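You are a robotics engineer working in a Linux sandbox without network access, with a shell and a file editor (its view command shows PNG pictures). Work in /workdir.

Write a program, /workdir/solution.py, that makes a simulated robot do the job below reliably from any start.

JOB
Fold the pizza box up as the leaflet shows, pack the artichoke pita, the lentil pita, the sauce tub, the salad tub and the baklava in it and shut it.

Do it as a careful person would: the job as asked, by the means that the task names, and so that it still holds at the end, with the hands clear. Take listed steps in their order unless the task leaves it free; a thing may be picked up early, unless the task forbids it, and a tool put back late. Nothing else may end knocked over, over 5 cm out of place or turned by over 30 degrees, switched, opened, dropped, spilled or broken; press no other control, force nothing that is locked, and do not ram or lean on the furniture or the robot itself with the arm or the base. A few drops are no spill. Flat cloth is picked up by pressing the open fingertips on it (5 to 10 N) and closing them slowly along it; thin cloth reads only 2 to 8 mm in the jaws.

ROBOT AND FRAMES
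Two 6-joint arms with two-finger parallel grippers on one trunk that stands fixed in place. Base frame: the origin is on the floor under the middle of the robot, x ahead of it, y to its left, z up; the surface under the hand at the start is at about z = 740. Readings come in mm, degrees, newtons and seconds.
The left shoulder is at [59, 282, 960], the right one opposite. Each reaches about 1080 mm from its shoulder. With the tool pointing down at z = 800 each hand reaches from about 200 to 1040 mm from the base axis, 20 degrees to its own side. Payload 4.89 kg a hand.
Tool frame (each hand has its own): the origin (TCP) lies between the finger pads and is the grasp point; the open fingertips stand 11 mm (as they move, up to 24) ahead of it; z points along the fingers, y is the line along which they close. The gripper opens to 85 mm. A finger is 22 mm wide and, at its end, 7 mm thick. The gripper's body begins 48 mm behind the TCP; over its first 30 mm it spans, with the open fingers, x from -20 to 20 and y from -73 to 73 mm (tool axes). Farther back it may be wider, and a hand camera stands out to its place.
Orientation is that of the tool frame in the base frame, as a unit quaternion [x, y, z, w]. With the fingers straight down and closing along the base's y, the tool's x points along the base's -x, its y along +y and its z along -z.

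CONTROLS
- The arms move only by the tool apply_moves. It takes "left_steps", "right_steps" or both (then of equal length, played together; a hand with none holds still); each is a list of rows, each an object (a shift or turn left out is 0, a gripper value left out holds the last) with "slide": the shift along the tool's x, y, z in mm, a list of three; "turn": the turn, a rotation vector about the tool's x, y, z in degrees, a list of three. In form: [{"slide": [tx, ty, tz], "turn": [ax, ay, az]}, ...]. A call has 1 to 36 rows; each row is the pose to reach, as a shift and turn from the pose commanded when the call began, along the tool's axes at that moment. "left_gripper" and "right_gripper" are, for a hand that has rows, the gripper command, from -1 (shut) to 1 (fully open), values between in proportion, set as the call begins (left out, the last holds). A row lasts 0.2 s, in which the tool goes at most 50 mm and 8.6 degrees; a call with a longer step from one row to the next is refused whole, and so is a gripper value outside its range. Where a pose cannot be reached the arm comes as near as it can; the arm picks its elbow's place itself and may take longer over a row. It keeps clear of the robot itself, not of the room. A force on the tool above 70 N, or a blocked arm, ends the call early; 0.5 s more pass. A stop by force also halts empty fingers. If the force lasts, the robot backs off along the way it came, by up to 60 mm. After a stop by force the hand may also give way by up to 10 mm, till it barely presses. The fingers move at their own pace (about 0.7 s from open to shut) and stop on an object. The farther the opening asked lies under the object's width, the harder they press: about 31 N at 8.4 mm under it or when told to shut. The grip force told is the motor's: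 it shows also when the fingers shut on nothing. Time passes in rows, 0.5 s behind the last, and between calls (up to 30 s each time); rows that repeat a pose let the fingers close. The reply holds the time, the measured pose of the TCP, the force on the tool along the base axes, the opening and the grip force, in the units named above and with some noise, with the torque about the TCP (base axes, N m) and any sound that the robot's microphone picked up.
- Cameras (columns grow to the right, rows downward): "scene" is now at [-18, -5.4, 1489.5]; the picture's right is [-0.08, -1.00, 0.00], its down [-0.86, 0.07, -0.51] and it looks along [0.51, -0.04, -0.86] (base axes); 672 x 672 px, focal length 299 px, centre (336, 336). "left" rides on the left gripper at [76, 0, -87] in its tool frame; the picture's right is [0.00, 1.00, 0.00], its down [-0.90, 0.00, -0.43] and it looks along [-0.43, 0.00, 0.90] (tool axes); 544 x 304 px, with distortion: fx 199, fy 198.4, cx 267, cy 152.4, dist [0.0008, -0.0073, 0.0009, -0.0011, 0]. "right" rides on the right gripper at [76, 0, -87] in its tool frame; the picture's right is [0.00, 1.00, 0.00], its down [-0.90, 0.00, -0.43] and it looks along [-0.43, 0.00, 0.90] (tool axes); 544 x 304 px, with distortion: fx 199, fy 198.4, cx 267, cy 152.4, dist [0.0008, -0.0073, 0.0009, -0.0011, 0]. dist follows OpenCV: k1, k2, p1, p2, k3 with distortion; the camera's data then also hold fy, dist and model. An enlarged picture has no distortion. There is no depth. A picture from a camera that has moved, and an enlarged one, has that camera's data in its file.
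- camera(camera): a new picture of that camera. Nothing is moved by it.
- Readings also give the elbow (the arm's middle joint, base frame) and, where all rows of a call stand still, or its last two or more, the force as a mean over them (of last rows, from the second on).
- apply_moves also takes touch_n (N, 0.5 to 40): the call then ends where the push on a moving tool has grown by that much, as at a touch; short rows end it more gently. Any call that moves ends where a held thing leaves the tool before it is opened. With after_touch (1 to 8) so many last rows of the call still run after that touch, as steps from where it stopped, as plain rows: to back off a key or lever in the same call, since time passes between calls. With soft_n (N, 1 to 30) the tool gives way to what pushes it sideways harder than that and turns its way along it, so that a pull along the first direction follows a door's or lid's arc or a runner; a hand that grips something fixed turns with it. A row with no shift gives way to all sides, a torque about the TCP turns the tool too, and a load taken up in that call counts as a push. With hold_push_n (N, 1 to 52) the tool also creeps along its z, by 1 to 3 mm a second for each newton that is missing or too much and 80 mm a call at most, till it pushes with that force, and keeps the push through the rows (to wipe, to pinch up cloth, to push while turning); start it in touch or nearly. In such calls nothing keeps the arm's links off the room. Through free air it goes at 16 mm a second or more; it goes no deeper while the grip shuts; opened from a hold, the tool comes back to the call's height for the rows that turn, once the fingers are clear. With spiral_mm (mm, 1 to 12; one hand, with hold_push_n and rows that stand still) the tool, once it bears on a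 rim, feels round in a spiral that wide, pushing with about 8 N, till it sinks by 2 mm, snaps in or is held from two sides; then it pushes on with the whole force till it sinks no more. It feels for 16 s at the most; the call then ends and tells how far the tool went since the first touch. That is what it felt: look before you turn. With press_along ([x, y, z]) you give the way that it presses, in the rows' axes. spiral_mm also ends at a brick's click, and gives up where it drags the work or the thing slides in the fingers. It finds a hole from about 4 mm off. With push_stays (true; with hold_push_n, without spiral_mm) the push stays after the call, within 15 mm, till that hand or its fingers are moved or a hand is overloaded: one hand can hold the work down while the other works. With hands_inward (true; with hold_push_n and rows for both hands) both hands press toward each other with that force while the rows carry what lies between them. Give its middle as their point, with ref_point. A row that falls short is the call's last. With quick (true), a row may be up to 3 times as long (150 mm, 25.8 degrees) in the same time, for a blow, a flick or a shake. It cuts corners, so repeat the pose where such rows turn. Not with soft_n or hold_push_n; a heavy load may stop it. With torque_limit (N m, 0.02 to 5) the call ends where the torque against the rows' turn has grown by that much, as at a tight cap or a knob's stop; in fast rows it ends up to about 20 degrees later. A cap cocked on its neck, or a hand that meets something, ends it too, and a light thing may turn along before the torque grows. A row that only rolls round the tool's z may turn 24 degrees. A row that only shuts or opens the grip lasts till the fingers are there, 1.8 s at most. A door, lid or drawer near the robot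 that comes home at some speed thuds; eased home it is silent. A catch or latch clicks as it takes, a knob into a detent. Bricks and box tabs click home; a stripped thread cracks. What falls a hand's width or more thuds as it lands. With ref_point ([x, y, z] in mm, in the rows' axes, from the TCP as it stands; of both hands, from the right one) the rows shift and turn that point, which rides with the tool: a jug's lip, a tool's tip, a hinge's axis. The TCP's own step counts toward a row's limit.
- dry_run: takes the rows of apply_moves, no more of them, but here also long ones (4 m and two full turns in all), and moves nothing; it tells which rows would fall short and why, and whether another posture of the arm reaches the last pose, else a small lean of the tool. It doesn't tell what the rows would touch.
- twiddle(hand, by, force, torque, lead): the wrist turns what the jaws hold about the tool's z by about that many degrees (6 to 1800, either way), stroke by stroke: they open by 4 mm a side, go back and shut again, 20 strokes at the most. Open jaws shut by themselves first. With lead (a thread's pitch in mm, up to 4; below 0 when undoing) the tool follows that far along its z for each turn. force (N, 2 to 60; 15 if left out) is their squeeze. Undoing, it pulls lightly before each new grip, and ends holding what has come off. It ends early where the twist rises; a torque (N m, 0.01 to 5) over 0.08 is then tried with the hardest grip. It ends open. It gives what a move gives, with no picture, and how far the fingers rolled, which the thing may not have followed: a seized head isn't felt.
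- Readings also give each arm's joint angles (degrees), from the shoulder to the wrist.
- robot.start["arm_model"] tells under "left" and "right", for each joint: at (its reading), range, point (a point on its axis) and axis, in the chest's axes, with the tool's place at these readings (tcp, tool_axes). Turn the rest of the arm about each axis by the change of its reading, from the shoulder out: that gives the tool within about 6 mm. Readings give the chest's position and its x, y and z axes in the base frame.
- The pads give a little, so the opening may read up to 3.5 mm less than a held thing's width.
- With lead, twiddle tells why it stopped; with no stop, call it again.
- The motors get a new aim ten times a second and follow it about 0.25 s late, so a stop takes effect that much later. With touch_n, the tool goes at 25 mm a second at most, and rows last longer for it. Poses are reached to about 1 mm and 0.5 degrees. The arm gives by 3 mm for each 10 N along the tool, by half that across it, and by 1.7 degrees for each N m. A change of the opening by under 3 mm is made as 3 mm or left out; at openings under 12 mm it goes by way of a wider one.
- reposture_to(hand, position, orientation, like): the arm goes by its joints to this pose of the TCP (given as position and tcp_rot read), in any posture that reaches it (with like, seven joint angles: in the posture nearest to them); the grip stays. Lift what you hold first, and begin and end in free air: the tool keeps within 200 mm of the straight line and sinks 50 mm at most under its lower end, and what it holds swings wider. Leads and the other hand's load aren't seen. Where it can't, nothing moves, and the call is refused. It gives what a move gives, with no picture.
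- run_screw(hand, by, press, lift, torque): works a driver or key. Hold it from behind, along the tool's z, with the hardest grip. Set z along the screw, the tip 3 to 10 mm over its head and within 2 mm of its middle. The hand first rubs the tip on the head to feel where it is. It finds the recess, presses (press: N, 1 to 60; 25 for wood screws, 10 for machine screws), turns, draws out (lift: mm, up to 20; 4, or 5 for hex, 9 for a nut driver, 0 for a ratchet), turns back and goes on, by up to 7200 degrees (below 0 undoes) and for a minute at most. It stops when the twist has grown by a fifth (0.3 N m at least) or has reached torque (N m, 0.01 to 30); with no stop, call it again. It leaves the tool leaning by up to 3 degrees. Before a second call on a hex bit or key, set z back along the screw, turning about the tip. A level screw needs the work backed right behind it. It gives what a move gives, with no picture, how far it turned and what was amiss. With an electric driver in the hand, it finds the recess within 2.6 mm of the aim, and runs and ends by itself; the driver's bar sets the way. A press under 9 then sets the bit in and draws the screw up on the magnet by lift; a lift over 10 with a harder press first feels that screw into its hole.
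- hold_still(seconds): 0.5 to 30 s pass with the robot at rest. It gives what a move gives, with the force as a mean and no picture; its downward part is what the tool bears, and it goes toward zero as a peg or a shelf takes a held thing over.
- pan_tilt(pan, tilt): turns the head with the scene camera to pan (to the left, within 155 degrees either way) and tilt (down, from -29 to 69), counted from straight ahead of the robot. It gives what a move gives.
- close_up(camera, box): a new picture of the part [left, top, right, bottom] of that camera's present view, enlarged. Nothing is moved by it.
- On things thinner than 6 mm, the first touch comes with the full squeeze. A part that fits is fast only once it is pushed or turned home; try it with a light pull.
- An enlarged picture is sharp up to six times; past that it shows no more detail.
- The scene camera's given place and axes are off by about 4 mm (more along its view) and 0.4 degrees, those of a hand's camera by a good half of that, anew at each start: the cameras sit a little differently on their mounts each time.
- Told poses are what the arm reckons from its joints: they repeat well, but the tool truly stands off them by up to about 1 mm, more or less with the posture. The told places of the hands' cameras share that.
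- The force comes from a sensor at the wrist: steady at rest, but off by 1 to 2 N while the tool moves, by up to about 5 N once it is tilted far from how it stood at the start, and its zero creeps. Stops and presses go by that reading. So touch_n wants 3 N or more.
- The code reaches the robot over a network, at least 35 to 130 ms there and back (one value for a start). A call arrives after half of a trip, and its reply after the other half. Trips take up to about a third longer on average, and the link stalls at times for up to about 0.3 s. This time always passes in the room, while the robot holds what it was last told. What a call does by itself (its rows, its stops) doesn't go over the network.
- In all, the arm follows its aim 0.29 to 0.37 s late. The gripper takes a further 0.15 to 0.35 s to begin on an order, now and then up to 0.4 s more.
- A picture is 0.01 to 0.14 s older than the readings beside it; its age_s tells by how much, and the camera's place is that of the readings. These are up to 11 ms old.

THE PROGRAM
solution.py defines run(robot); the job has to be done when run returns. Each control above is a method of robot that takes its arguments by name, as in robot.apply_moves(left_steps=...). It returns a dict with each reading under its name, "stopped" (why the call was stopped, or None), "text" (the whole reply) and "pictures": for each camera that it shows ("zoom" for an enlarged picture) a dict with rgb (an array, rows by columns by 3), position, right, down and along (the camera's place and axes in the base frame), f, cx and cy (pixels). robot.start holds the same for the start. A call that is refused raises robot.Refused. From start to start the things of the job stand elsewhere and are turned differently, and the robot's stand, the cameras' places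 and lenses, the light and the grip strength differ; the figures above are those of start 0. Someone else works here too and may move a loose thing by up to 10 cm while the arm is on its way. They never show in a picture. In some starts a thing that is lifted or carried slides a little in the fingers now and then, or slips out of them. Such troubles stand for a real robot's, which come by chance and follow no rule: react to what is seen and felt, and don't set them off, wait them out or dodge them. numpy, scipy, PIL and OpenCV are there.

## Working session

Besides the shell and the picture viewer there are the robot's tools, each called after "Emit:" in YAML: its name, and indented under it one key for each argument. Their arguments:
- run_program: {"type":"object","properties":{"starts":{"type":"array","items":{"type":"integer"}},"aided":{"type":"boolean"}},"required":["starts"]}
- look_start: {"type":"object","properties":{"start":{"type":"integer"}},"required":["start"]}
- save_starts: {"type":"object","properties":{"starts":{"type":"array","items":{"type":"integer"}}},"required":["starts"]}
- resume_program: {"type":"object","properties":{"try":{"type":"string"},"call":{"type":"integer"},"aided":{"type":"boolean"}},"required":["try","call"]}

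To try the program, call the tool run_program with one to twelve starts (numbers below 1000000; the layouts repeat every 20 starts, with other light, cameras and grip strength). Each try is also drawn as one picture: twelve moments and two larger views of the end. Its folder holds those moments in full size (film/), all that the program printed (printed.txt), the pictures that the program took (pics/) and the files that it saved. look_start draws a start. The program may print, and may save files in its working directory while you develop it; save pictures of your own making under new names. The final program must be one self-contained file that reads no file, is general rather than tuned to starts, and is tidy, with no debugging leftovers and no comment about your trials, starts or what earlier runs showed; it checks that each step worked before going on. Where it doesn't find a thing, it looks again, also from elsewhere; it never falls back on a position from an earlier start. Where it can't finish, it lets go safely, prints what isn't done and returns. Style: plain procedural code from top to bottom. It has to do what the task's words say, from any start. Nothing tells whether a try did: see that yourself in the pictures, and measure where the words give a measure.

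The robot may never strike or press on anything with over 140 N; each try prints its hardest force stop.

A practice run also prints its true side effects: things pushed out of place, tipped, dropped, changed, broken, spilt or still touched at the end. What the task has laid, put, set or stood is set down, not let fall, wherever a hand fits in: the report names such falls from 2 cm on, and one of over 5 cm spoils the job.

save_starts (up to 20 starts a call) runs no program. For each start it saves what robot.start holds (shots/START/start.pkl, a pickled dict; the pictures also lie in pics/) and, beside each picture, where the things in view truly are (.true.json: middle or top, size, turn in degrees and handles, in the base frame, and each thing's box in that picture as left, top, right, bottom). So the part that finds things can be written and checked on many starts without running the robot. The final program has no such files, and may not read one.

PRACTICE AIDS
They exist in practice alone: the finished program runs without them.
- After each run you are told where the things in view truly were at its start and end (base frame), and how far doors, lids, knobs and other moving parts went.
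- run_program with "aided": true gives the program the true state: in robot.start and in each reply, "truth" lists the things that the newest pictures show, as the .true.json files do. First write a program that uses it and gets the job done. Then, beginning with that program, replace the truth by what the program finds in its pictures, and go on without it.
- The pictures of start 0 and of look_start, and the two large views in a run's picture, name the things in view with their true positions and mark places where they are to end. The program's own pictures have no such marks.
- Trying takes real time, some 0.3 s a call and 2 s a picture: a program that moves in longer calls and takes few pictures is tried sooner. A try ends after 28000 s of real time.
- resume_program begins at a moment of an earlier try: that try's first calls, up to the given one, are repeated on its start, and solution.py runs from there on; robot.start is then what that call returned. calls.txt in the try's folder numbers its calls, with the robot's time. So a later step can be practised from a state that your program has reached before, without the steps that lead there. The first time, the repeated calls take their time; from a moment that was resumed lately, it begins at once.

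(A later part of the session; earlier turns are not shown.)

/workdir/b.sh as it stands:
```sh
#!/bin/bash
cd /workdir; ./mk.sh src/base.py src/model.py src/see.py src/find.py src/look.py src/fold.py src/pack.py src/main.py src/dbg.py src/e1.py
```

```bash
cd /workdir; cat src/fold.py
```

```text
WORKER = {1: 'left', -1: 'right'}


def hold_pose(hand, x, y, z=9, lean=25):
    """The shut hand, leaning away from the other one, with its lowest edge at a point of the box's frame."""
    return box_pose((x, y, z), -90 * SIDE[hand], (np.clip(x / 3.5, -8, 20), lean * SIDE[hand]), (11, 0, finger_length(0)))


def flank(hand, y, z, lean=-3, x=0):
    """The shut hand with the inner corner of its tip at y from the box's middle, toward its own side."""
    own = SIDE[hand]
    return box_pose((x, own * y, z), -90 * own, (0, own * lean), (-11, 0, finger_length(0)))


def outer(y, z, lean, width):
    """The open right hand with its outer fingertip at y before the box's middle."""
    return box_pose((0, -y, z), 0, (0, -lean), (0, -width / 2, finger_length(width)))


def arc(centre, radius, angles):
    return [(centre + radius * np.cos(a), radius * np.sin(a)) for a in np.radians(angles)]


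def press_down(hand, newtons, brace=(0, 0, 0)):
    pose = S['aim'][hand]
    play({hand: [pose] * 3 + [shifted(pose, S['box'][1] @ brace)] * 2},
         hold_push_n=newtons, press_along=(pose[1].T @ -UP).tolist(), push_stays=True)
    S['holder'] = hand, measured(hand)[0]


def follow_holder():
    """The box slides with the hand that holds it down."""
    hand, before = S['holder']
    now = measured(hand)[0]
    S['box'] = S['box'][0] + (now - before) * [1, 1, 0], S['box'][1]
    S['holder'] = hand, now


def let_up(*hands):
    play({hand: [shifted(S['aim'][hand], UP * 45)] for hand in hands})
    S['aim'].update({hand: measured(hand) for hand in hands})


def hold(hand, newtons, *spot):
    """This hand comes down on the box and holds it."""
    travel({hand: hold_pose(hand, *spot)}, {hand: 0}, 120)
    press_down(hand, newtons, (-5, 0, 0) if hand == 'left' and spot[0] > 0 else (0, 0, 0))


def slide_box(x, room):
    """Slides the box square to the table, to x and with its middle that far from the food. True if it gets there.
    A fingertip presses on the base and one on the lid. They slip a little, so they aim beyond."""
    rims = np.vstack([food_rim(name) for name in FOODS])
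    y = min(rims[:, 1].max(initial=S['table'][0][1] + 150, where=np.abs(rims[:, 0] - x) < 120) + room, S['table'][1][1] + room - 578)
    spots, place = {'left': (50, 320), 'right': (-15, -50)}, np.array([x, y, TABLE])
    log('place', place, S['front'], S['foot'], S['table'])
    for _ in range(4):
        start = S['box']
        if np.abs(start[0] - place).max() < 8 and abs(box_yaw()) < 3:
            return True
        goal = place + np.clip((place - start[0]) * 0.3, -6, 6), rot(UP, np.clip(-0.4 * box_yaw(), -6, 6))
        travel({hand: hold_pose(hand, *spots[hand]) for hand in HANDS}, dict.fromkeys(HANDS, 0))
        paths = {hand: [] for hand in HANDS}
        for t in (0, 0, 0, 0.25, 0.5, 0.75, 1, 1):
            S['box'] = between(start, goal, t)
            S['box'][0][1] = max(S['box'][0][1], between(start, goal, min(1, 2 * t))[0][1])
            for hand in HANDS:
                paths[hand].append(hold_pose(hand, *spots[hand], -4))
        S['box'] = between(start, goal, 0.8)
        play(paths, step=15)
        show('slid', *HANDS)
        let_up(*HANDS)
        look()
    return False


def square_blank():
    """Leaves room for a hand between the blank and the leaflet, and between it and the food."""
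    return slide_box(S['foot'] - 210, 260)


def bring_to_food():
    """With the front folded, the box moves up to the food so that all of its lid lies on the table."""
    for name in FOODS:
        see_food(S['views'][1], name, 0.4)
    return slide_box(max(min(520, S['foot'] - 200), S['front'] + 165), 153)


def shove(nearest, farthest):
    """The hand that holds the box down slides it toward or away from the robot, into this range."""
    follow_holder()
    hand, x = S['holder'][0], S['box'][0][0]
    by = min(max(x, nearest), farthest) - x
    if abs(by) > 6:
        press_down(hand, 16)
        pose = S['aim'][hand]
        play({hand: [shifted(pose, [by + 2 * np.sign(by), 0, 0])] * 2 + [shifted(pose, [by, 0, 0])]}, step=9,
             hold_push_n=16, press_along=(pose[1].T @ -UP).tolist(), push_stays=True)
        follow_holder()
        show('shoved', hand)
        press_down(hand, 45)
    return abs(by) > 6


def pry(hand, tip, crease, length, outward, newtons=20):
    """Presses a finger against the edge of a flat panel and lifts the edge by friction. The hand starts beside that edge."""
    edge, outward, idle = crease + length, S['box'][1] @ outward, force(hand)
    for wanted in (newtons, newtons + 4, newtons + 8):
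        overlap = wanted / 2
        play({hand: [tip(edge + 8, -1)] + [tip(edge - x, -1.5) for x in (-2, overlap / 2, overlap, overlap)]})
        for _ in range(3):
            show('edge %.1f' % overlap, hand)
            missing = wanted - (force(hand) - idle) @ outward
            if -6 < missing < 2:
                break
            overlap += missing / 3
            play({hand: [tip(edge - overlap, -1.5)] * 2})
        play({hand: [tip(crease + length * np.cos(a) - overlap * np.cos(a / 2), length * np.sin(a) - overlap * np.sin(a / 2) * (a > 0.3))
                     for a in np.radians([3, 7, 12, 17, 24, 32, 41, 50, 58])]})
        show('pried %s' % idle, hand)
        lifted = np.linalg.norm(force(hand) - idle) > 2.5
        follow_holder()
        play({hand: [tip(*p) for p in arc(crease, length + 9, [50, 30, 15])]})
        if lifted:
            return
    raise Trouble('an edge of the card does not lift')


def side_tip(s, y):
    """Poses of the outer finger of the half open hand that works at the far (1) or the near (-1) edge."""
    spot = (11, 15, finger_length(30))
    return lambda x, z: box_pose((s * x, y + s * 11, z), -90 * s, (8 * s, 24 * s), spot)


def fold_over(name, s, y, crease, length, low):
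    """Folds a side or a wing right over, so that it springs back to upright."""
    hand, tip, k = WORKER[s], side_tip(s, y), length / 53
    if angle(name) < 20:
        pry(hand, tip, crease, length, [s, 0, 0])
    over = [(48.5, 5), (36.5, 8), (26.5, 20), (17.5, 32), (4.5, 40), (-9.5, 41), (-21.5, 37),
            (-31.5, 29), (-38.5, 20), (-41.5, 12)] + [(-41.5, low)] * 8
    play({hand: [tip(crease + length + 8, 6)] + [tip(crease + k * x, k * z) for x, z in over]})
    show('flat', hand, OTHER[hand])
    play({hand: [tip(crease + k * x, k * z) for x, z in [(-37.5, 21), (-26.5, 35), (-9.5, 45), (8.5, 48), (13.5, 80)]]})


def fold_side(s):
    hand, holder, name = WORKER[s], WORKER[-s], FLANKS[s] + ' side'
    ears = [f'{FLANKS[s]} {end} ear' for end in ENDS.values()]
    S['doubts'] = [name, *ears]
    if s > 0 and S['box'][0][0] > S['foot'] - 195 and not square_blank():
        return False
    travel({hand: side_tip(s, 0)(163, 6), holder: hold_pose(holder, -45 * s, 0, lean=25 if s > 0 else 16)}, {hand: 30, holder: 0})
    press_down(holder, 45, (0 if s > 0 else -5, 0, 0))
    fold_over(name, s, 0, 101.5, 53, 7)
    if s > 0:
        shove(max(400, S['front'] + 182), S['foot'] - 175)
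    let_up(holder)
    S['folds'].update({name: 83}, **dict.fromkeys(ears, -35))
    look(*S['doubts'])
    return angle(name) > 72


def fold_ear(s, end):
    """Sweeps an ear round and pinches it on its side wall, with both cards between the pads."""
    name = f'{FLANKS[s]} {ENDS[end]} ear'
    S['doubts'] = [name]
    hand, width = 'left' if s == end == 1 else 'right', 50
    holder, own = OTHER[hand], SIDE[hand]
    spot = {(1, -1): (20, 40), (-1, -1): (45, 20), (1, 1): (-40, -20), (-1, 1): (70, 230, 9, 5)}[s, end]

    def inner(u, v, z=33, gap=width):
        point = (s * (101.5 - u + gap / 2), end * (v + (104 if end == own else 113)), z)
        return box_pose(point, -90 * own, (0, own * 22), (0, 0, finger_length(width)))

    travel({hand: inner(-46, 27, gap=0), holder: hold_pose(holder, *spot)}, dict.fromkeys(HANDS, 0))
    press_down(holder, 45)
    play({hand: [inner(-25, 31, gap=0), inner(-10, 36, gap=0)]})
    play({hand: [inner(15, 36)] * 3 + [inner(30, 26), inner(38, 12), inner(38, -5), inner(34, -18), inner(28, -26)]}, {hand: width})
    play({hand: [inner(28, -26)]}, {hand: 4})
    show('squeezed', hand)
    pinched = opening(hand)
    play({hand: [inner(28, -26)] * 2 + [inner(35, -15), inner(38, 0), inner(32, 14), inner(30, 16, 65)]}, {hand: width})
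    let_up(holder)
    S['folds'][name] = 90
    look(name)
    return 6 < pinched < 14 and angle(name) > 60


def crease_wall_top():
    """Lifts the inner wall and irons the crease behind it, which must lead when the wall is rolled over."""
    hand, holder = 'right', 'left'

    def tip(*p):
        return flank(hand, *p)

    def round_crease(*steps):
        return [tip(160 + r * np.cos(np.radians(a)), 1.5 + r * np.sin(np.radians(a)), lean) for r, a, lean in steps]

    travel({hand: tip(226, 6), holder: hold_pose(holder, 0, -126, lean=28)}, dict.fromkeys(HANDS, 0), 80)
    press_down(holder, 50)
    if angle('wall top') + angle('inner wall') < 25:
        pry(hand, tip, 163, 54.5, [0, -1, 0], 17)
    play({hand: [tip(*p) for p in [(224, 14, 15), (218, 14, 36), (195, 14, 36), (184, 14, 36)] + [(176, 14, 36)] * 3]
          + round_crease((20.5, 50, 36), (21.5, 63, 36), (22.5, 76, 36), (23.5, 90, 36), (24.5, 103, 32), (25.5, 114, 28), (25.5, 114, 28))})
    show('iron', hand, holder)
    play({hand: [tip(165, 22, 26), tip(180, 14, 20)]})
    follow_holder()
    let_up(holder)
    hold(holder, 48, 0, 30)
    play({hand: [tip(174, 14, 30)] + round_crease((16, 66, 30), (17, 97, 28), (19, 123, 22), (21.5, 141, 14), (22.5, 152, 8), (22.5, 160, 2), (22.5, 160, 2))})
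    show('iron', hand, holder)
    play({hand: [tip(145, 16, 10), tip(160, 20, 14), tip(182, 18, 10), tip(190, 70, 10)]})


def raise_front():
    """Lifts the front wall by the standing inner wall."""
    hand = 'right'

    def pinch(rise, z=30):
        (y, height), = arc(106.5, 53.5, [rise])
        return box_pose((0, -y - 3, height + z), 0, (0, rise / 5 - 3), (0, 0, finger_length(0)))

    S['doubts'] = ['front wall', 'wall top', 'inner wall']
    crease_wall_top()
    S['folds'].update({'wall top': 65, 'inner wall': 22})
    travel({hand: pinch(0)}, {hand: 50})
    play({hand: [pinch(0)] * 2}, {hand: 0})
    show('pinched', hand)
    if not 1.5 < opening(hand) < 8:
        raise Trouble('the inner wall is not between the pads')
    play({hand: [pinch(a) for a in (8, 18, 30, 42, 54, 66, 78, 78)]})
    show('upright', hand)
    follow_holder()
    play({hand: [pinch(60), pinch(45)]})
    play({hand: [pinch(42)] * 3 + [pinch(42, 70)]}, {hand: 60})
    show('rest', hand)
    S['folds'].update({'front wall': 31, 'wall top': 48, 'inner wall': 18})
    return True


def roll_inner_wall(pad):
    """Straddles the front wall and closes the hand as it turns, so that the inner finger follows the inner wall down. False at a jam."""
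    hand = 'right'
    play({hand: [outer(200, 70, 20, 36), outer(178, 42, 45, 36)]})
    play({hand: [outer(175, 42, 45, 36)] * 3 + [outer(y, 42, 45, 36) for y in (150, 130, 118, pad)]}, {hand: 36})
    show('again', hand)
    for z, lean, width in [(42, 45, 44), (37, 32, 41), (34, 20, 36), (32, 8, 30)]:
        play({hand: [outer(pad, z, lean, width)] * 2}, {hand: width})
        show('roll', hand)
        if force(hand)[2] > 15:
            play({hand: [outer(pad, 42, 45, 44), outer(150, 42, 45, 44), outer(178, 45, 45, 44)]}, {hand: 44})
            return False
    play({hand: [outer(pad - 1, z, 0, 30) for z in (22, 14, 6)]})
    show('down', hand)
    return True


def tuck():
    """Squeezes the doubled wall and pulls till its tabs are in their slots. True if it is then thin enough."""
    hand = 'right'
    play({hand: [outer(109, 6, 0, 30)] * 3}, {hand: 0})
    for y in range(110, 123, 4):
        play({hand: [outer(y - 2, 5.5, 0, 16)] * 2 + [outer(y, 6.5, 0, 16)] * 2})
        show('pull', hand, 'left')
        if opening(hand) < 12:
            break
    pose, thin = outer(108, 6, 0, 9), 6 < opening(hand) < 12
    play({hand: [pose] * 2})
    play({hand: [pose] * 4 + [shifted(pose, UP * 65)]}, {hand: 30})
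    show('open', hand)
    return thin


def lock_front():
    if not S['holder']:
        travel({'right': outer(200, 70, 20, 36)}, {'right': 60})
        hold('left', 48, 0, 30)
    if not (any(roll_inner_wall(pad) for pad in (113.5, 115.5, 117.5)) and tuck()):
        raise Trouble('the inner wall jams')
    let_up('left')
    S['folds'].update({'front wall': 90, 'wall top': 81, 'inner wall': 98, 'far side': 90, 'near side': 90})
    look('front wall')
    return angle('front wall') > 82


def lid_arc(radius, angles):
    return [flank('left', y, z, 36 - max(0, a - 70) / 2) for a, (y, z) in zip(angles, arc(106.5, radius, angles))]


def flap_tip(y, z, lean=-3):
    return flank('left', y, z, lean, -20)


def raise_back():
    """Turns up the lid's edge to get a finger under it, and stands the back wall up."""
    hand, holder = 'left', 'right'
    S['doubts'] = ['back wall', 'lid flap']
    travel({hand: flap_tip(415, 6), holder: hold_pose(holder, -45, 228)}, dict.fromkeys(HANDS, 0))
    press_down(holder, 45)
    if angle('lid flap') < 20:
        pry(hand, flap_tip, 362, 44, [0, 1, 0], 18)
    play({hand: [flap_tip(*p) for p in [(415, 13.5, 15), (410, 13.5, 32), (396, 13.5, 32)]]})
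    show('under', hand)
    let_up(holder)
    hold(holder, 25, 0, -10)
    play({hand: lid_arc(288, [4, 12]) + lid_arc(278, range(23, 101, 11))})
    show('up', hand)
    play({hand: lid_arc(278, range(89, 40, -12)) + [flank(hand, 335, 215, 30), flank(hand, 330, 290, 10)]})
    S['folds'].update({'back wall': 43, 'lid': 0, 'lid flap': 29})
    return fit_box([snap(hand)], ['back wall']) and angle('back wall') > 25


def peek(*creases):
    """The left hand looks along the lid while the right one holds it down."""
    follow_holder()
    if not fit_box(views_from({'left': flank('left', 380, 190, 0)}), creases):
        raise Trouble('the lid is not to be made out')


def lay_lid_back():
    """Lays the lid on the table, where its wings and its flap can be creased. The right hand keeps it there."""
    hand, angles = 'left', range(72, 0, -10)
    if not S['holder']:
        hold('right', 25, 0, -10)
        travel({hand: hold_pose(hand, 45, 200, 290, -10)}, {hand: 0})
    play({hand: [hold_pose(hand, 45, 200, 290, -10), hold_pose(hand, 45, 150, 170, -25)]
          + [hold_pose(hand, 45, y, z + 5, 22 - 0.65 * a) for a, (y, z) in zip(angles, arc(106.5, 134.5, angles))]})
    press_down(hand, 15)
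    let_up('right')
    hold('right', 45, -45, 228)
    let_up(hand)
    S['folds'].update({'back wall': 0, 'lid': 0})


def fold_wing(s):
    hand, name, y = WORKER[s], FLANKS[s] + ' wing', 223 if s > 0 else 242
    travel({hand: side_tip(s, y)(150, 6)}, {hand: 30}, 90)
    fold_over(name, s, y, 97, 45, 5.5)
    S['folds'][name] = 93


def fold_flap():
    """Folds the flap only a little past square: its spring is what keeps the lid shut."""
    hand = 'left'
    travel({hand: flap_tip(418, 13, 15)}, {hand: 0}, 90)
    play({hand: [flap_tip(*p) for p in [(410, 13, 30), (398, 13, 30), (388, 15, 30), (376, 26, 26), (362, 31, 20), (350, 29, 15), (350, 29, 15)]]})
    show('flap', hand)
    play({hand: [flap_tip(375, 29, 20), flap_tip(405, 20, 30), flap_tip(425, 70, 10)]})
    S['folds']['lid flap'] = 57


def behind_lid():
    """The left hand's way from above the open lid to its edge."""
    return [flank('left', 400, 240, 0), flank('left', 420, 140, 10), flank('left', 405, 30, 30), flank('left', 380, 16, 34)]


def stand_lid():
    hand, holder = 'left', 'right'
    follow_holder()
    hold(holder, 25, 0, -10)
    play({hand: [hold_pose(hand, 45, y, z + 3, 16) for y, z in arc(106.5, 123.5, [3, 10, 20, 30, 45, 60])]})
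    S['aim'][hand] = measured(hand)
    play({hand: [hold_pose(hand, 0, 300, 220, 0)] + behind_lid() + lid_arc(235, range(4, 104, 11))})
    show('up', hand)
    play({hand: lid_arc(235, range(89, 10, -12)) + behind_lid()[2::-1]})
    let_up(holder)
    S['folds'].update({'back wall': 26, 'lid': 2})


def fold_lid_edges():
    """The wings must lean a little inward, or they would land on the side walls."""
    S['doubts'] = ['back wall', 'far wing', 'near wing', 'lid flap']
    lay_lid_back()
    if angle('far wing') < 88:
        if shove(0, S['foot'] - 190):
            peek()
        fold_wing(1)
    shove(min(470, S['foot'] - 125), np.inf)
    peek('far wing')
    if angle('lid flap') < 45:
        fold_flap()
    follow_holder()
    hold('left', 45, 45, 250, 9, 16)
    let_up('right')
    if angle('near wing') < 88:
        fold_wing(-1)
    stand_lid()
    look(*S['doubts'])
    return min(angle('far wing'), angle('near wing')) >= 88 and angle('lid flap') >= 45 and angle('back wall') > 12
```

```bash
cd /workdir; cat src/pack.py src/main.py src/dbg.py src/e1.py
```

```text
RIGHT_ARM = np.array([60, -420])


def near_turn(turn, to):
    return to + (turn - to + 90) % 180 - 90


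def obstacles(name):
    """Points on the rims of the other foods, and on the box's walls."""
    walls = rim([(-103, -105), (-103, 105), (103, 105), (103, -105)], 8)[0]
    return np.vstack([food_rim(other) for other in FOODS if other != name]), S['box'][0] + walls @ S['box'][1].T


def grasp_line(name, centre):
    """The way of closing that leaves the fingers most room, and that room beside the food."""
    def room(line):
        low, high = (np.abs((points - centre) @ rot(UP, line)) - [FOODS[name]['width'] / 2, 0, 0] for points in obstacles(name))
        return min(np.maximum(low[:, 0] - 8, 2 * (low[:, 1] - 11)).min(), np.maximum(high[:, 0] - 27, 2 * (high[:, 1] - 14)).min())

    lines = S['foods'][name][1] + np.array(FOODS[name]['lines'])
    line = max(lines, key=lambda a: min(room(a), 20) - abs(near_turn(a - 90, 45) - 45) / 45)
    return line, room(line)


def grasp_pose(name, centre, line):
    """The hand leans a little toward its arm where the food is nearly out of reach."""
    out, food = centre[:2] - RIGHT_ARM, FOODS[name]
    r = attitude(near_turn(line - 90, 45), -unit(out) * np.clip((np.linalg.norm(out) - 905) / 3.2, 0, 5))
    return centre + UP * (4.5 - food['height'] / 2) - r[:, 2] * finger_length(food['width']), r


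def nudge(name):
    """A fingertip on the food slides it to where the hand can take it."""
    hand, (centre, _), (low, high) = 'right', S['foods'][name], S['table']
    reach = np.linalg.norm(centre[:2] - RIGHT_ARM)

    def worth(goal):
        edge = min(*(goal[:2] - low), *(high - goal[:2])) - 35
        clear = min(np.linalg.norm(np.vstack(obstacles(name))[:, :2] - p[:2], axis=1).min() for p in (goal, (goal + centre) / 2))
        return min(grasp_line(name, goal)[1], 15, edge, 900 - np.linalg.norm(goal[:2] - RIGHT_ARM)) + min(clear, 55) / 2

    goals = [centre + rot(UP, a)[:, 0] * far for far in (20, 40, 70) for a in range(0, 360, 30)]
    way = max((goal for goal in goals if in_box(goal) == in_box(centre)), key=worth) - centre
    r = attitude(45, unit(RIGHT_ARM - centre[:2]) * np.clip((reach - 880) / 3, 0, 40))
    pose = centre + UP * (FOODS[name]['height'] / 2 + 9) - r[:, 2] * finger_length(0), r
    travel({hand: pose}, {hand: 0}, 110)
    play({hand: [pose] * 8 + [shifted(pose, way)] * 2}, step=6, hold_push_n=4, press_along=(r.T @ -UP).tolist())
    show('nudged', hand)
    let_up(hand)
    S['foods'][name] = centre + way, S['foods'][name][1]


def hover(name):
    """Goes over a food till a picture from there shows it where the hand is. False if it has to be sought anew."""
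    hand = 'right'
    for _ in range(5):
        centre, yaw = S['foods'][name]
        line, room = grasp_line(name, centre)
        pose, far = grasp_pose(name, centre, line), np.linalg.norm(centre[:2] - RIGHT_ARM) > 920
        within = np.append(RIGHT_ARM + unit(centre[:2] - RIGHT_ARM) * 860, pose[0][2]) if far else pose[0]
        travel({hand: (within + UP * 75, pose[1])}, {hand: FOODS[name]['width'] + 2 * np.clip(room - 4, 4, 12)})
        view = snap(hand)
        if not see_food(view, name):
            return False
        for other in FOODS:
            if other != name:
                see_food(view, other, 0.45)
        if np.linalg.norm(S['foods'][name][0] - centre) < 4 and abs(near_turn(S['foods'][name][1] - yaw, 0)) < 10:
            if room > 2 and not far:
                return True
            nudge(name)
    return False


def holding(name):
    return S['last']['right_gripper_force'] > 1 and abs(opening('right') - FOODS[name]['width']) < 8


def pick(name):
    hand, food, (centre, _) = 'right', FOODS[name], S['foods'][name]
    line = grasp_line(name, centre)[0]
    pose = grasp_pose(name, centre, line)
    play({hand: [shifted(pose, UP * 60), shifted(pose, UP * 32)]})
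    play({hand: [pose]}, touch_n=5)
    match, top = spot_food(snap(hand), name, centre[:2] - 20, centre[:2] + 20, centre[2] - food['height'] / 2 + 0.1)
    log('between', '%.2f' % match, top - centre)
    if match < 0.22 or np.linalg.norm((top - centre)[:2]) > 9 or S['aim'][hand][0][2] > pose[0][2] + 10:
        play({hand: [shifted(pose, UP * 75)]})
        return
    play({hand: [pose] * 3}, {hand: food['width'] + 5})
    play({hand: [pose] * 3}, {hand: food['grip']})
    show('grip', hand)
    S['carried'] = name, split(hand, pose)[0] - line, pose
    play({hand: [shifted(pose, UP * 75)]})
    show('lifted', hand)


def set_down(pose):
    """Lowers what the right hand carries till it touches, and lets go."""
    hand, name = 'right', S['carried'][0]
    if holding(name):
        travel({hand: shifted(pose, UP * 30)})
        show('over', hand)
    if holding(name):
        play({hand: [shifted(pose, -UP * 3)]}, touch_n=3)
        show('down', hand)
    S['carried'] = None
    play({hand: [S['aim'][hand]] * 3 + [raised(S['aim'][hand], 115)]}, {hand: FOODS[name]['width'] + 7})


def put(name):
    x, y, line = FOODS[name]['place']
    yaw = line + S['carried'][1]
    set_down(box_pose((x, y, 7.5 + finger_length(FOODS[name]['width'])), yaw if FOODS[name]['outline'] is PITA else near_turn(yaw, 45)))


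def packed(name):
    centre = S['foods'][name][0]
    return np.linalg.norm((centre - on_box(*FOODS[name]['place'][:2], 0))[:2]) < 13


def pack(name):
    """Takes a food to its place in the box, and again from where it lies if it moves away or slips."""
    S['doubts'] = []
    play({'left': [behind_lid()[0]]}, {'left': 0})
    for _ in range(7):
        if hover(name):
            if packed(name):
                return True
            pick(name)
        if S['carried']:
            put(name)
        if not see_food(snap('right'), name) and not find_food(name):
            return False
        if packed(name):
            return True
    return False


def check_packing():
    look('back wall')
    for name in FOODS:
        seen = any(see_food(view, name) for view in S['views']) or find_food(name)
        if not seen or not (packed(name) or pack(name)):
            return False
    return True


def shut_lid():
    hand, helper = 'right', 'left'

    def on_lid(along, gape, lean=30):
        a = np.radians(gape)
        return flank(helper, 106.5 - along * np.cos(a) + 2 * np.sin(a), 54.5 + along * np.sin(a) + 2 * np.cos(a), lean)

    def corner(y, gape, lean=12, width=70):
        """One fingertip on the lid, open by gape, and the other at y before the flap."""
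        b = np.radians(lean)
        z = 56 + (106.5 - y - width * np.cos(b)) * np.tan(np.radians(gape)) - width * np.sin(b)
        return outer(-y, z, lean, width)

    S['doubts'] = ['back wall', 'lid', 'lid flap']
    play({helper: behind_lid()}, {helper: 0})
    travel({hand: flank(hand, 100, 62, 30)}, {hand: 0}, 100)
    press_down(hand, 8)
    play({helper: lid_arc(235, range(4, 93, 11)) + [on_lid(s, a) for s, a in [(170, 80), (155, 68), (140, 56), (125, 44), (112, 34), (105, 26)]]})
    show('lowered', hand, helper)
    play({hand: [flank(hand, 135, 80, 30), flank(hand, 150, 160, 20), shifted(corner(-135, 26), UP * 50)]})
    play({hand: [shifted(corner(-135, 26), UP * 50)] * 3 + [corner(-128, 26), corner(-126, 21)]}, {hand: 70})
    show('caught', hand, helper)
    play({helper: [shifted(S['aim'][helper], UP * 15), flank(helper, 135, 100, 15), flank(helper, 125, 38, 10), flank(helper, 108, 38, 10)]})
    show('stop', hand, helper)
    for y, gape in [(-115, 18), (-103, 16), (-91, 15), (-93, 9)]:
        play({hand: [corner(y, gape)] * 2})
        show('bend', hand, helper)
    play({hand: [corner(-105, 7, 8), corner(-120, 5, 5), corner(-122, 2, 3), corner(-122, -0.5, 3), corner(-122, -0.5, 3)]})
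    show('shut', hand, helper)
    play({hand: [shifted(S['aim'][hand], UP * 100)], helper: [flank(helper, 140, 50, 10), flank(helper, 160, 150, 10)]})
    show('free', hand, helper)
    S['folds'].update({'back wall': 89, 'lid': 91, 'lid flap': 88})
    look(*S['doubts'], 'back wall', 'lid')
    return angle('back wall') > 80 and angle('back wall') + angle('lid') > 175 and angle('lid flap') > 75


STEPS = [('finding the blank', find_blank),
         ('finding the food', find_foods),
         ('laying the blank square', square_blank),
         ('folding up the far side', fold_side, 1),
         ('folding up the near side', fold_side, -1),
         ('folding in the far front ear', fold_ear, 1, -1),
         ('folding in the near front ear', fold_ear, -1, -1),
         ('raising the front wall', raise_front),
         ('rolling the inner wall into its slots', lock_front),
         ('moving the box up to the food', bring_to_food),
         ('folding in the far back ear', fold_ear, 1, 1),
         ('folding in the near back ear', fold_ear, -1, 1),
         ('raising the back wall', raise_back),
         ('folding the wings and the flap of the lid', fold_lid_edges),
         *[('packing the ' + name, pack, name) for name in FOODS],
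         ('checking that all is packed', check_packing),
         ('shutting the lid', shut_lid)]


def withdraw():
    """Sets a carried food back, lets go of the card and lifts both hands clear."""
    if S['carried']:
        set_down(S['carried'][2])
    S['aim'] = {hand: measured(hand) for hand in HANDS}
    pinching = {hand: opening(hand) + 20 for hand in HANDS if 1.5 < opening(hand) < 40 and S['last'][hand + '_gripper_force'] > 12}
    play({hand: [S['aim'][hand]] * 3 + [raised(S['aim'][hand], 150)] for hand in HANDS}, pinching, step=20)
    S['holder'] = None


def attempt(step, *arguments):
    """Does a step till its check passes. After trouble the hands let go and the box is looked at anew."""
    troubled = False
    for _ in range(4):
        try:
            if troubled:
                withdraw()
                if 'box' in S:
                    look(*S.get('doubts', []))
            troubled = False
            if step(*arguments):
                return True
            log('CHECK FAILED')
        except (Trouble, S['robot'].Refused) as trouble:
            print('Trouble:', trouble)
            log('TROUBLE', trouble)
            troubled = True
    return False


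def run(robot):
    begin(robot)
    for k, (_, *step) in enumerate(STEPS):
        if not attempt(*step):
            print('Not done:', '; '.join(what for what, *_ in STEPS[k:]))
            try:
                withdraw()
            except (Trouble, robot.Refused) as trouble:
                print('The hands could not be lifted clear:', trouble)
            return
    print('The box is folded, packed and shut.')


import json, pickle, traceback, os
np.set_printoptions(precision=1, suppress=True, linewidth=200)
TN = {'right side': 'far side', 'left side': 'near side', 'right back ear': 'far back ear', 'left back ear': 'near back ear', 'right front ear': 'far front ear',
      'left front ear': 'near front ear', 'right lid wing': 'far wing', 'left lid wing': 'near wing'}
DBG = {'truth': {}, 'n': 0, 'mock': False}


def abbr(k):
    return {'far wing': 'fW', 'near wing': 'nW'}.get(k) or ''.join(w[0] for w in k.split())


def true_angles(t):
    return {TN.get(k[10:], k[10:]): v['now'] for k, v in t.items() if k.startswith('pizza box ') and 'now' in v}


def log(*a):
    if not DBG['mock']:
        with open('log.txt', 'a') as f:
            print(re.sub(r'\[ +', '[', re.sub(' +', ' ', ' '.join(map(str, a)))), file=f)


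def show(tag, *hands):
    r = S['last']
    c, B = S['box']
    t = DBG.get('now', {})
    b = t.get('pizza box')
    log(tag, *['%s%s F%s w%.0f/%.0f' % (h[0], B.T @ (measured(h)[0] - c), B.T @ force(h), r[h + '_grip_width'], r[h + '_gripper_force']) for h in hands],
        ' '.join('%s=%.0f' % (abbr(k), v) for k, v in sorted(true_angles(t).items()) if abs(v) > 1.5 and (k in S.get('doubts', []) or abs(v - angle(k)) > 5)),
        'err %d,%d,%.0f' % (*(c - b['centre'])[:2], box_yaw() - b['yaw']) if b else '')


def log_fit(views, guess, fit, creases):
    t = DBG['truth']
    b, true = t.get('pizza box'), true_angles(t)
    if not DBG['mock']:
        json.dump({'guess': {k: float(v) for k, v in guess.items() if isinstance(k, str)}, 'mounts': [[*k, v] for k, v in S['mounts'].items()], 'truth': t,
                   'before': {k: float(v) for k, v in DBG.get('before', {}).items()}, 'creases': list(creases), 'cams': [v['camera'] for v in views]}, open('fit_%d.json' % DBG['n'], 'w'))
    log('fit#%d q%.2f box %.0f,%.0f,%.1f' % (DBG['n'], fit, guess['x'], guess['y'], guess['yaw']),
        'err %.1f,%.1f,%.1f' % (guess['x'] - b['centre'][0], guess['y'] - b['centre'][1], guess['yaw'] - b['yaw']) if b else '',
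        *['%s=%.0f' % (abbr(k), guess[k]) + ('(%.0f)' % true[k] if k in true else '') for k in PANELS if k in guess and (k in creases or abs(guess[k] - true.get(k, guess[k])) > 5)])


def food_error(name):
    c, yaw = S['foods'][name]
    t = DBG['truth'].get(name)
    return '%s y%d' % (c.round(), yaw) + (' err %s %d' % (c - t['centre'], near_turn(yaw - t['yaw'], 0) if 'tub' not in name else 0) if t else '')


class Counted:
    def __init__(self, robot):
        self.r = robot

    def __getattr__(self, k):
        v = getattr(self.r, k)
        if not callable(v) or k == 'Refused':
            return v

        def f(**a):
            DBG['n'] += 1
            r = v(**a)
            t = r.get('truth') or []
            DBG['now'] = {x['name']: x for x in (t['things'] if isinstance(t, dict) else t)}
            DBG['truth'].update(DBG['now'])
            if k == 'camera' and 'box' in S:
                DBG['before'] = box_guess()
                if not DBG['mock']:
                    json.dump({'truth': DBG['now']}, open('truth_%d.json' % DBG['n'], 'w'))
            elif k == 'camera' and not DBG['mock']:
                json.dump({'truth': DBG['now']}, open('truth_%d.json' % DBG['n'], 'w'))
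            extra = [l for l in r['text'].split('\n') if not re.match(r'(time_s|stops so far|left joints allow|right joints allow|left_|right_|chest |head pan|Picture|picture|$)', l)]
            if extra and k not in ('camera', 'close_up') and 'as much as was asked' not in extra[0]:
                log('  #%d' % DBG['n'], ' | '.join(extra)[:300].replace('; the commanded pose is now the measured one', ''))
            return r
        return f


def staged(robot, resume=None, until=None):
    DBG.update(mock=type(robot).__name__ == 'Mock', n=0, truth={})
    begin(Counted(robot))
    first = 0
    if resume:
        st, first = pickle.load(open('/workdir/runs/%s/state_%d.pkl' % resume, 'rb'))
        DBG['n'] = resume[1]
        S.update(st)
    for k, (what, *step) in list(enumerate(STEPS))[first:until]:
        if DBG['mock']:
            robot.tag = what
        log('==', k, what, 'call', DBG['n'], 't%.0f' % S['last']['time_s'])
        try:
            ok = attempt(*step)
        except Exception:
            if DBG['mock']:
                raise
            log('EXC', traceback.format_exc()[-900:])
            return
        if not ok:
            log('GAVE UP')
            print('Not done:', what)
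            withdraw()
            return
        if not DBG['mock']:
            st = {k: v for k, v in S.items() if k != 'robot'}
            st['last'] = {k: v for k, v in S['last'].items() if k != 'pictures'}
            if k not in (0, 8):
                st['views'] = []
            pickle.dump((st, k + 1), open('state_%d.pkl' % DBG['n'], 'wb'))
    log('== end at call', DBG['n'], 't%.0f' % S['last']['time_s'])


def run(robot):
    staged(robot, None, None)
```

```bash
cd /workdir; cp -r src keep/src_041; ./b.sh; time python3 chk.py 2>&1 | tail -40; cat chk.py; ls runs | tail -8; nproc
```

```text
t 432 place diffs [(4, [-9.0, -2.0]), (5, [10.0, 10.0]), (7, [-8.0, -11.0]), (9, [-9.0, -9.0]), (15, [-9.0, -9.0]), (16, [15.0, 14.0]), (18, [-7.0, -10.0])]
packing the artichoke pita right leaflet | 0:21 | link1 #145
folding up the far side left leaflet | 14:3 8:20 2:20 6:20 19:21 7:22 11:22 | link1 #10
folding the wings and the flap of the lid left leaflet | 14:6 2:15 8:17 7:20 19:22 6:22 16:24 | link1 #113
packing the lentil pita right leaflet | 3:21 | link1 #146
folding in the far front ear right leaflet | 12:11 4:20 14:21 | link-1 #27
raising the back wall arms | 7:19 | sh/link1 #102
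folding in the far back ear left leaflet | 14:18 | link1 #79
import sys, mock, importlib, collections, json, numpy as np
from multiprocessing import Pool
sol=importlib.import_module('solution'); S=sol.S
E=json.load(open('/workdir/edges.json')); P=json.load(open('/workdir/places.json'))
def one(i):
    m=mock.Mock(i); b=m.th['pizza box']; pl={}
    def survey(v):
        e=E[str(i)]; S['front']=e['front']; S['foot']=2*P[str(i)][0][0]-e['front']+34
        S['table']=np.array([e['front'],e['left']-940]),np.array([e['front']+600,e['left']]); return dict(x=b['centre'][0],y=b['centre'][1],yaw=b['yaw'])
    def see_food(v,name,least=0):
        if name not in S['foods']: S['foods'][name]=np.array(m.th[name]['centre'],float),m.th[name]['yaw']
        return True
    real_put=sol.put
    def put(name):
        real_put(name); x,y,l=sol.FOODS[name]['place']; S['foods'][name]=sol.on_box(x,y,16),l-sol.FOODS[name]['lines'][0]
    def log(*a):
        if a[0]=='place': pl['p']=a[1]; pl.setdefault('all',[]).append(a[1][:2].round())
    def fit_box(v,c=()):
        if 'p' in pl: S['box']=pl.pop('p'),np.eye(3)
        return True
    def opening(h): return {4:8,0:9 if 'rolling' in m.tag else 3}.get(round(m.w[h]),m.w[h])
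    real_pry=sol.pry
    def pry(*a):
        try: real_pry(*a)
        except sol.Trouble: pass
    sol.force=lambda h: np.array([0,0,0.]) 
    over=dict(snap=lambda c:{'camera':c},survey=survey,see_food=see_food,put=put,log=log,fit_box=fit_box,opening=opening,climb=lambda v,s,g,*a:g,
              refine=lambda v,s,g,sp,*a:({**dict.fromkeys(sp,0),**g},1),remounted=lambda v,g:v,holding=lambda n:True,spot_food=lambda v,n,*a:(1,S['foods'][n][0]),
              pry=lambda hand,tip,crease,length,*a:sol.play({hand:[tip(crease+length+8,-1),tip(crease+length-3,-1)]+[tip(*p) for p in sol.arc(crease,length,[20,40,58,30])]}))
    old={k:getattr(sol,k) for k in over}; sol.__dict__.update(over)
    try: sol.run(m)
    finally: sol.__dict__.update(old)
    return i,m.t,m.worst,pl['all']
if __name__=='__main__':
    T=collections.defaultdict(list)
    res=Pool(2).map(one,list(map(int,sys.argv[1:] or range(20))))
    for i,t,w,pl in res:
        for k,(d,what,n) in w.items():
            if k[1]=='arms' and d>5 and all(x.startswith(('pad','link','fol')) for x in what.split('/')): continue
            T[k].append((d,i,what,n))
    print('t',round(res[0][1]),'place diffs',[(i,(np.array(pl)-P[str(i)])[:,1].round().tolist()) for i,_,_,pl in res if np.abs((np.array(pl)-P[str(i)])[:,1]).max()>8])
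    for k,v in T.items():
        v.sort(); print(*k,'|',' '.join('%d:%.0f'%(i,d) for d,i,_,_ in v[:7]),'|',v[0][2],'#%d'%v[0][3])
039_start29
039_start57
039_start72
040_start27
040_start29
040_start46
040_start57
040_start72
2
real	0m34.101s
user	1m0.767s
sys	0m0.083s
```

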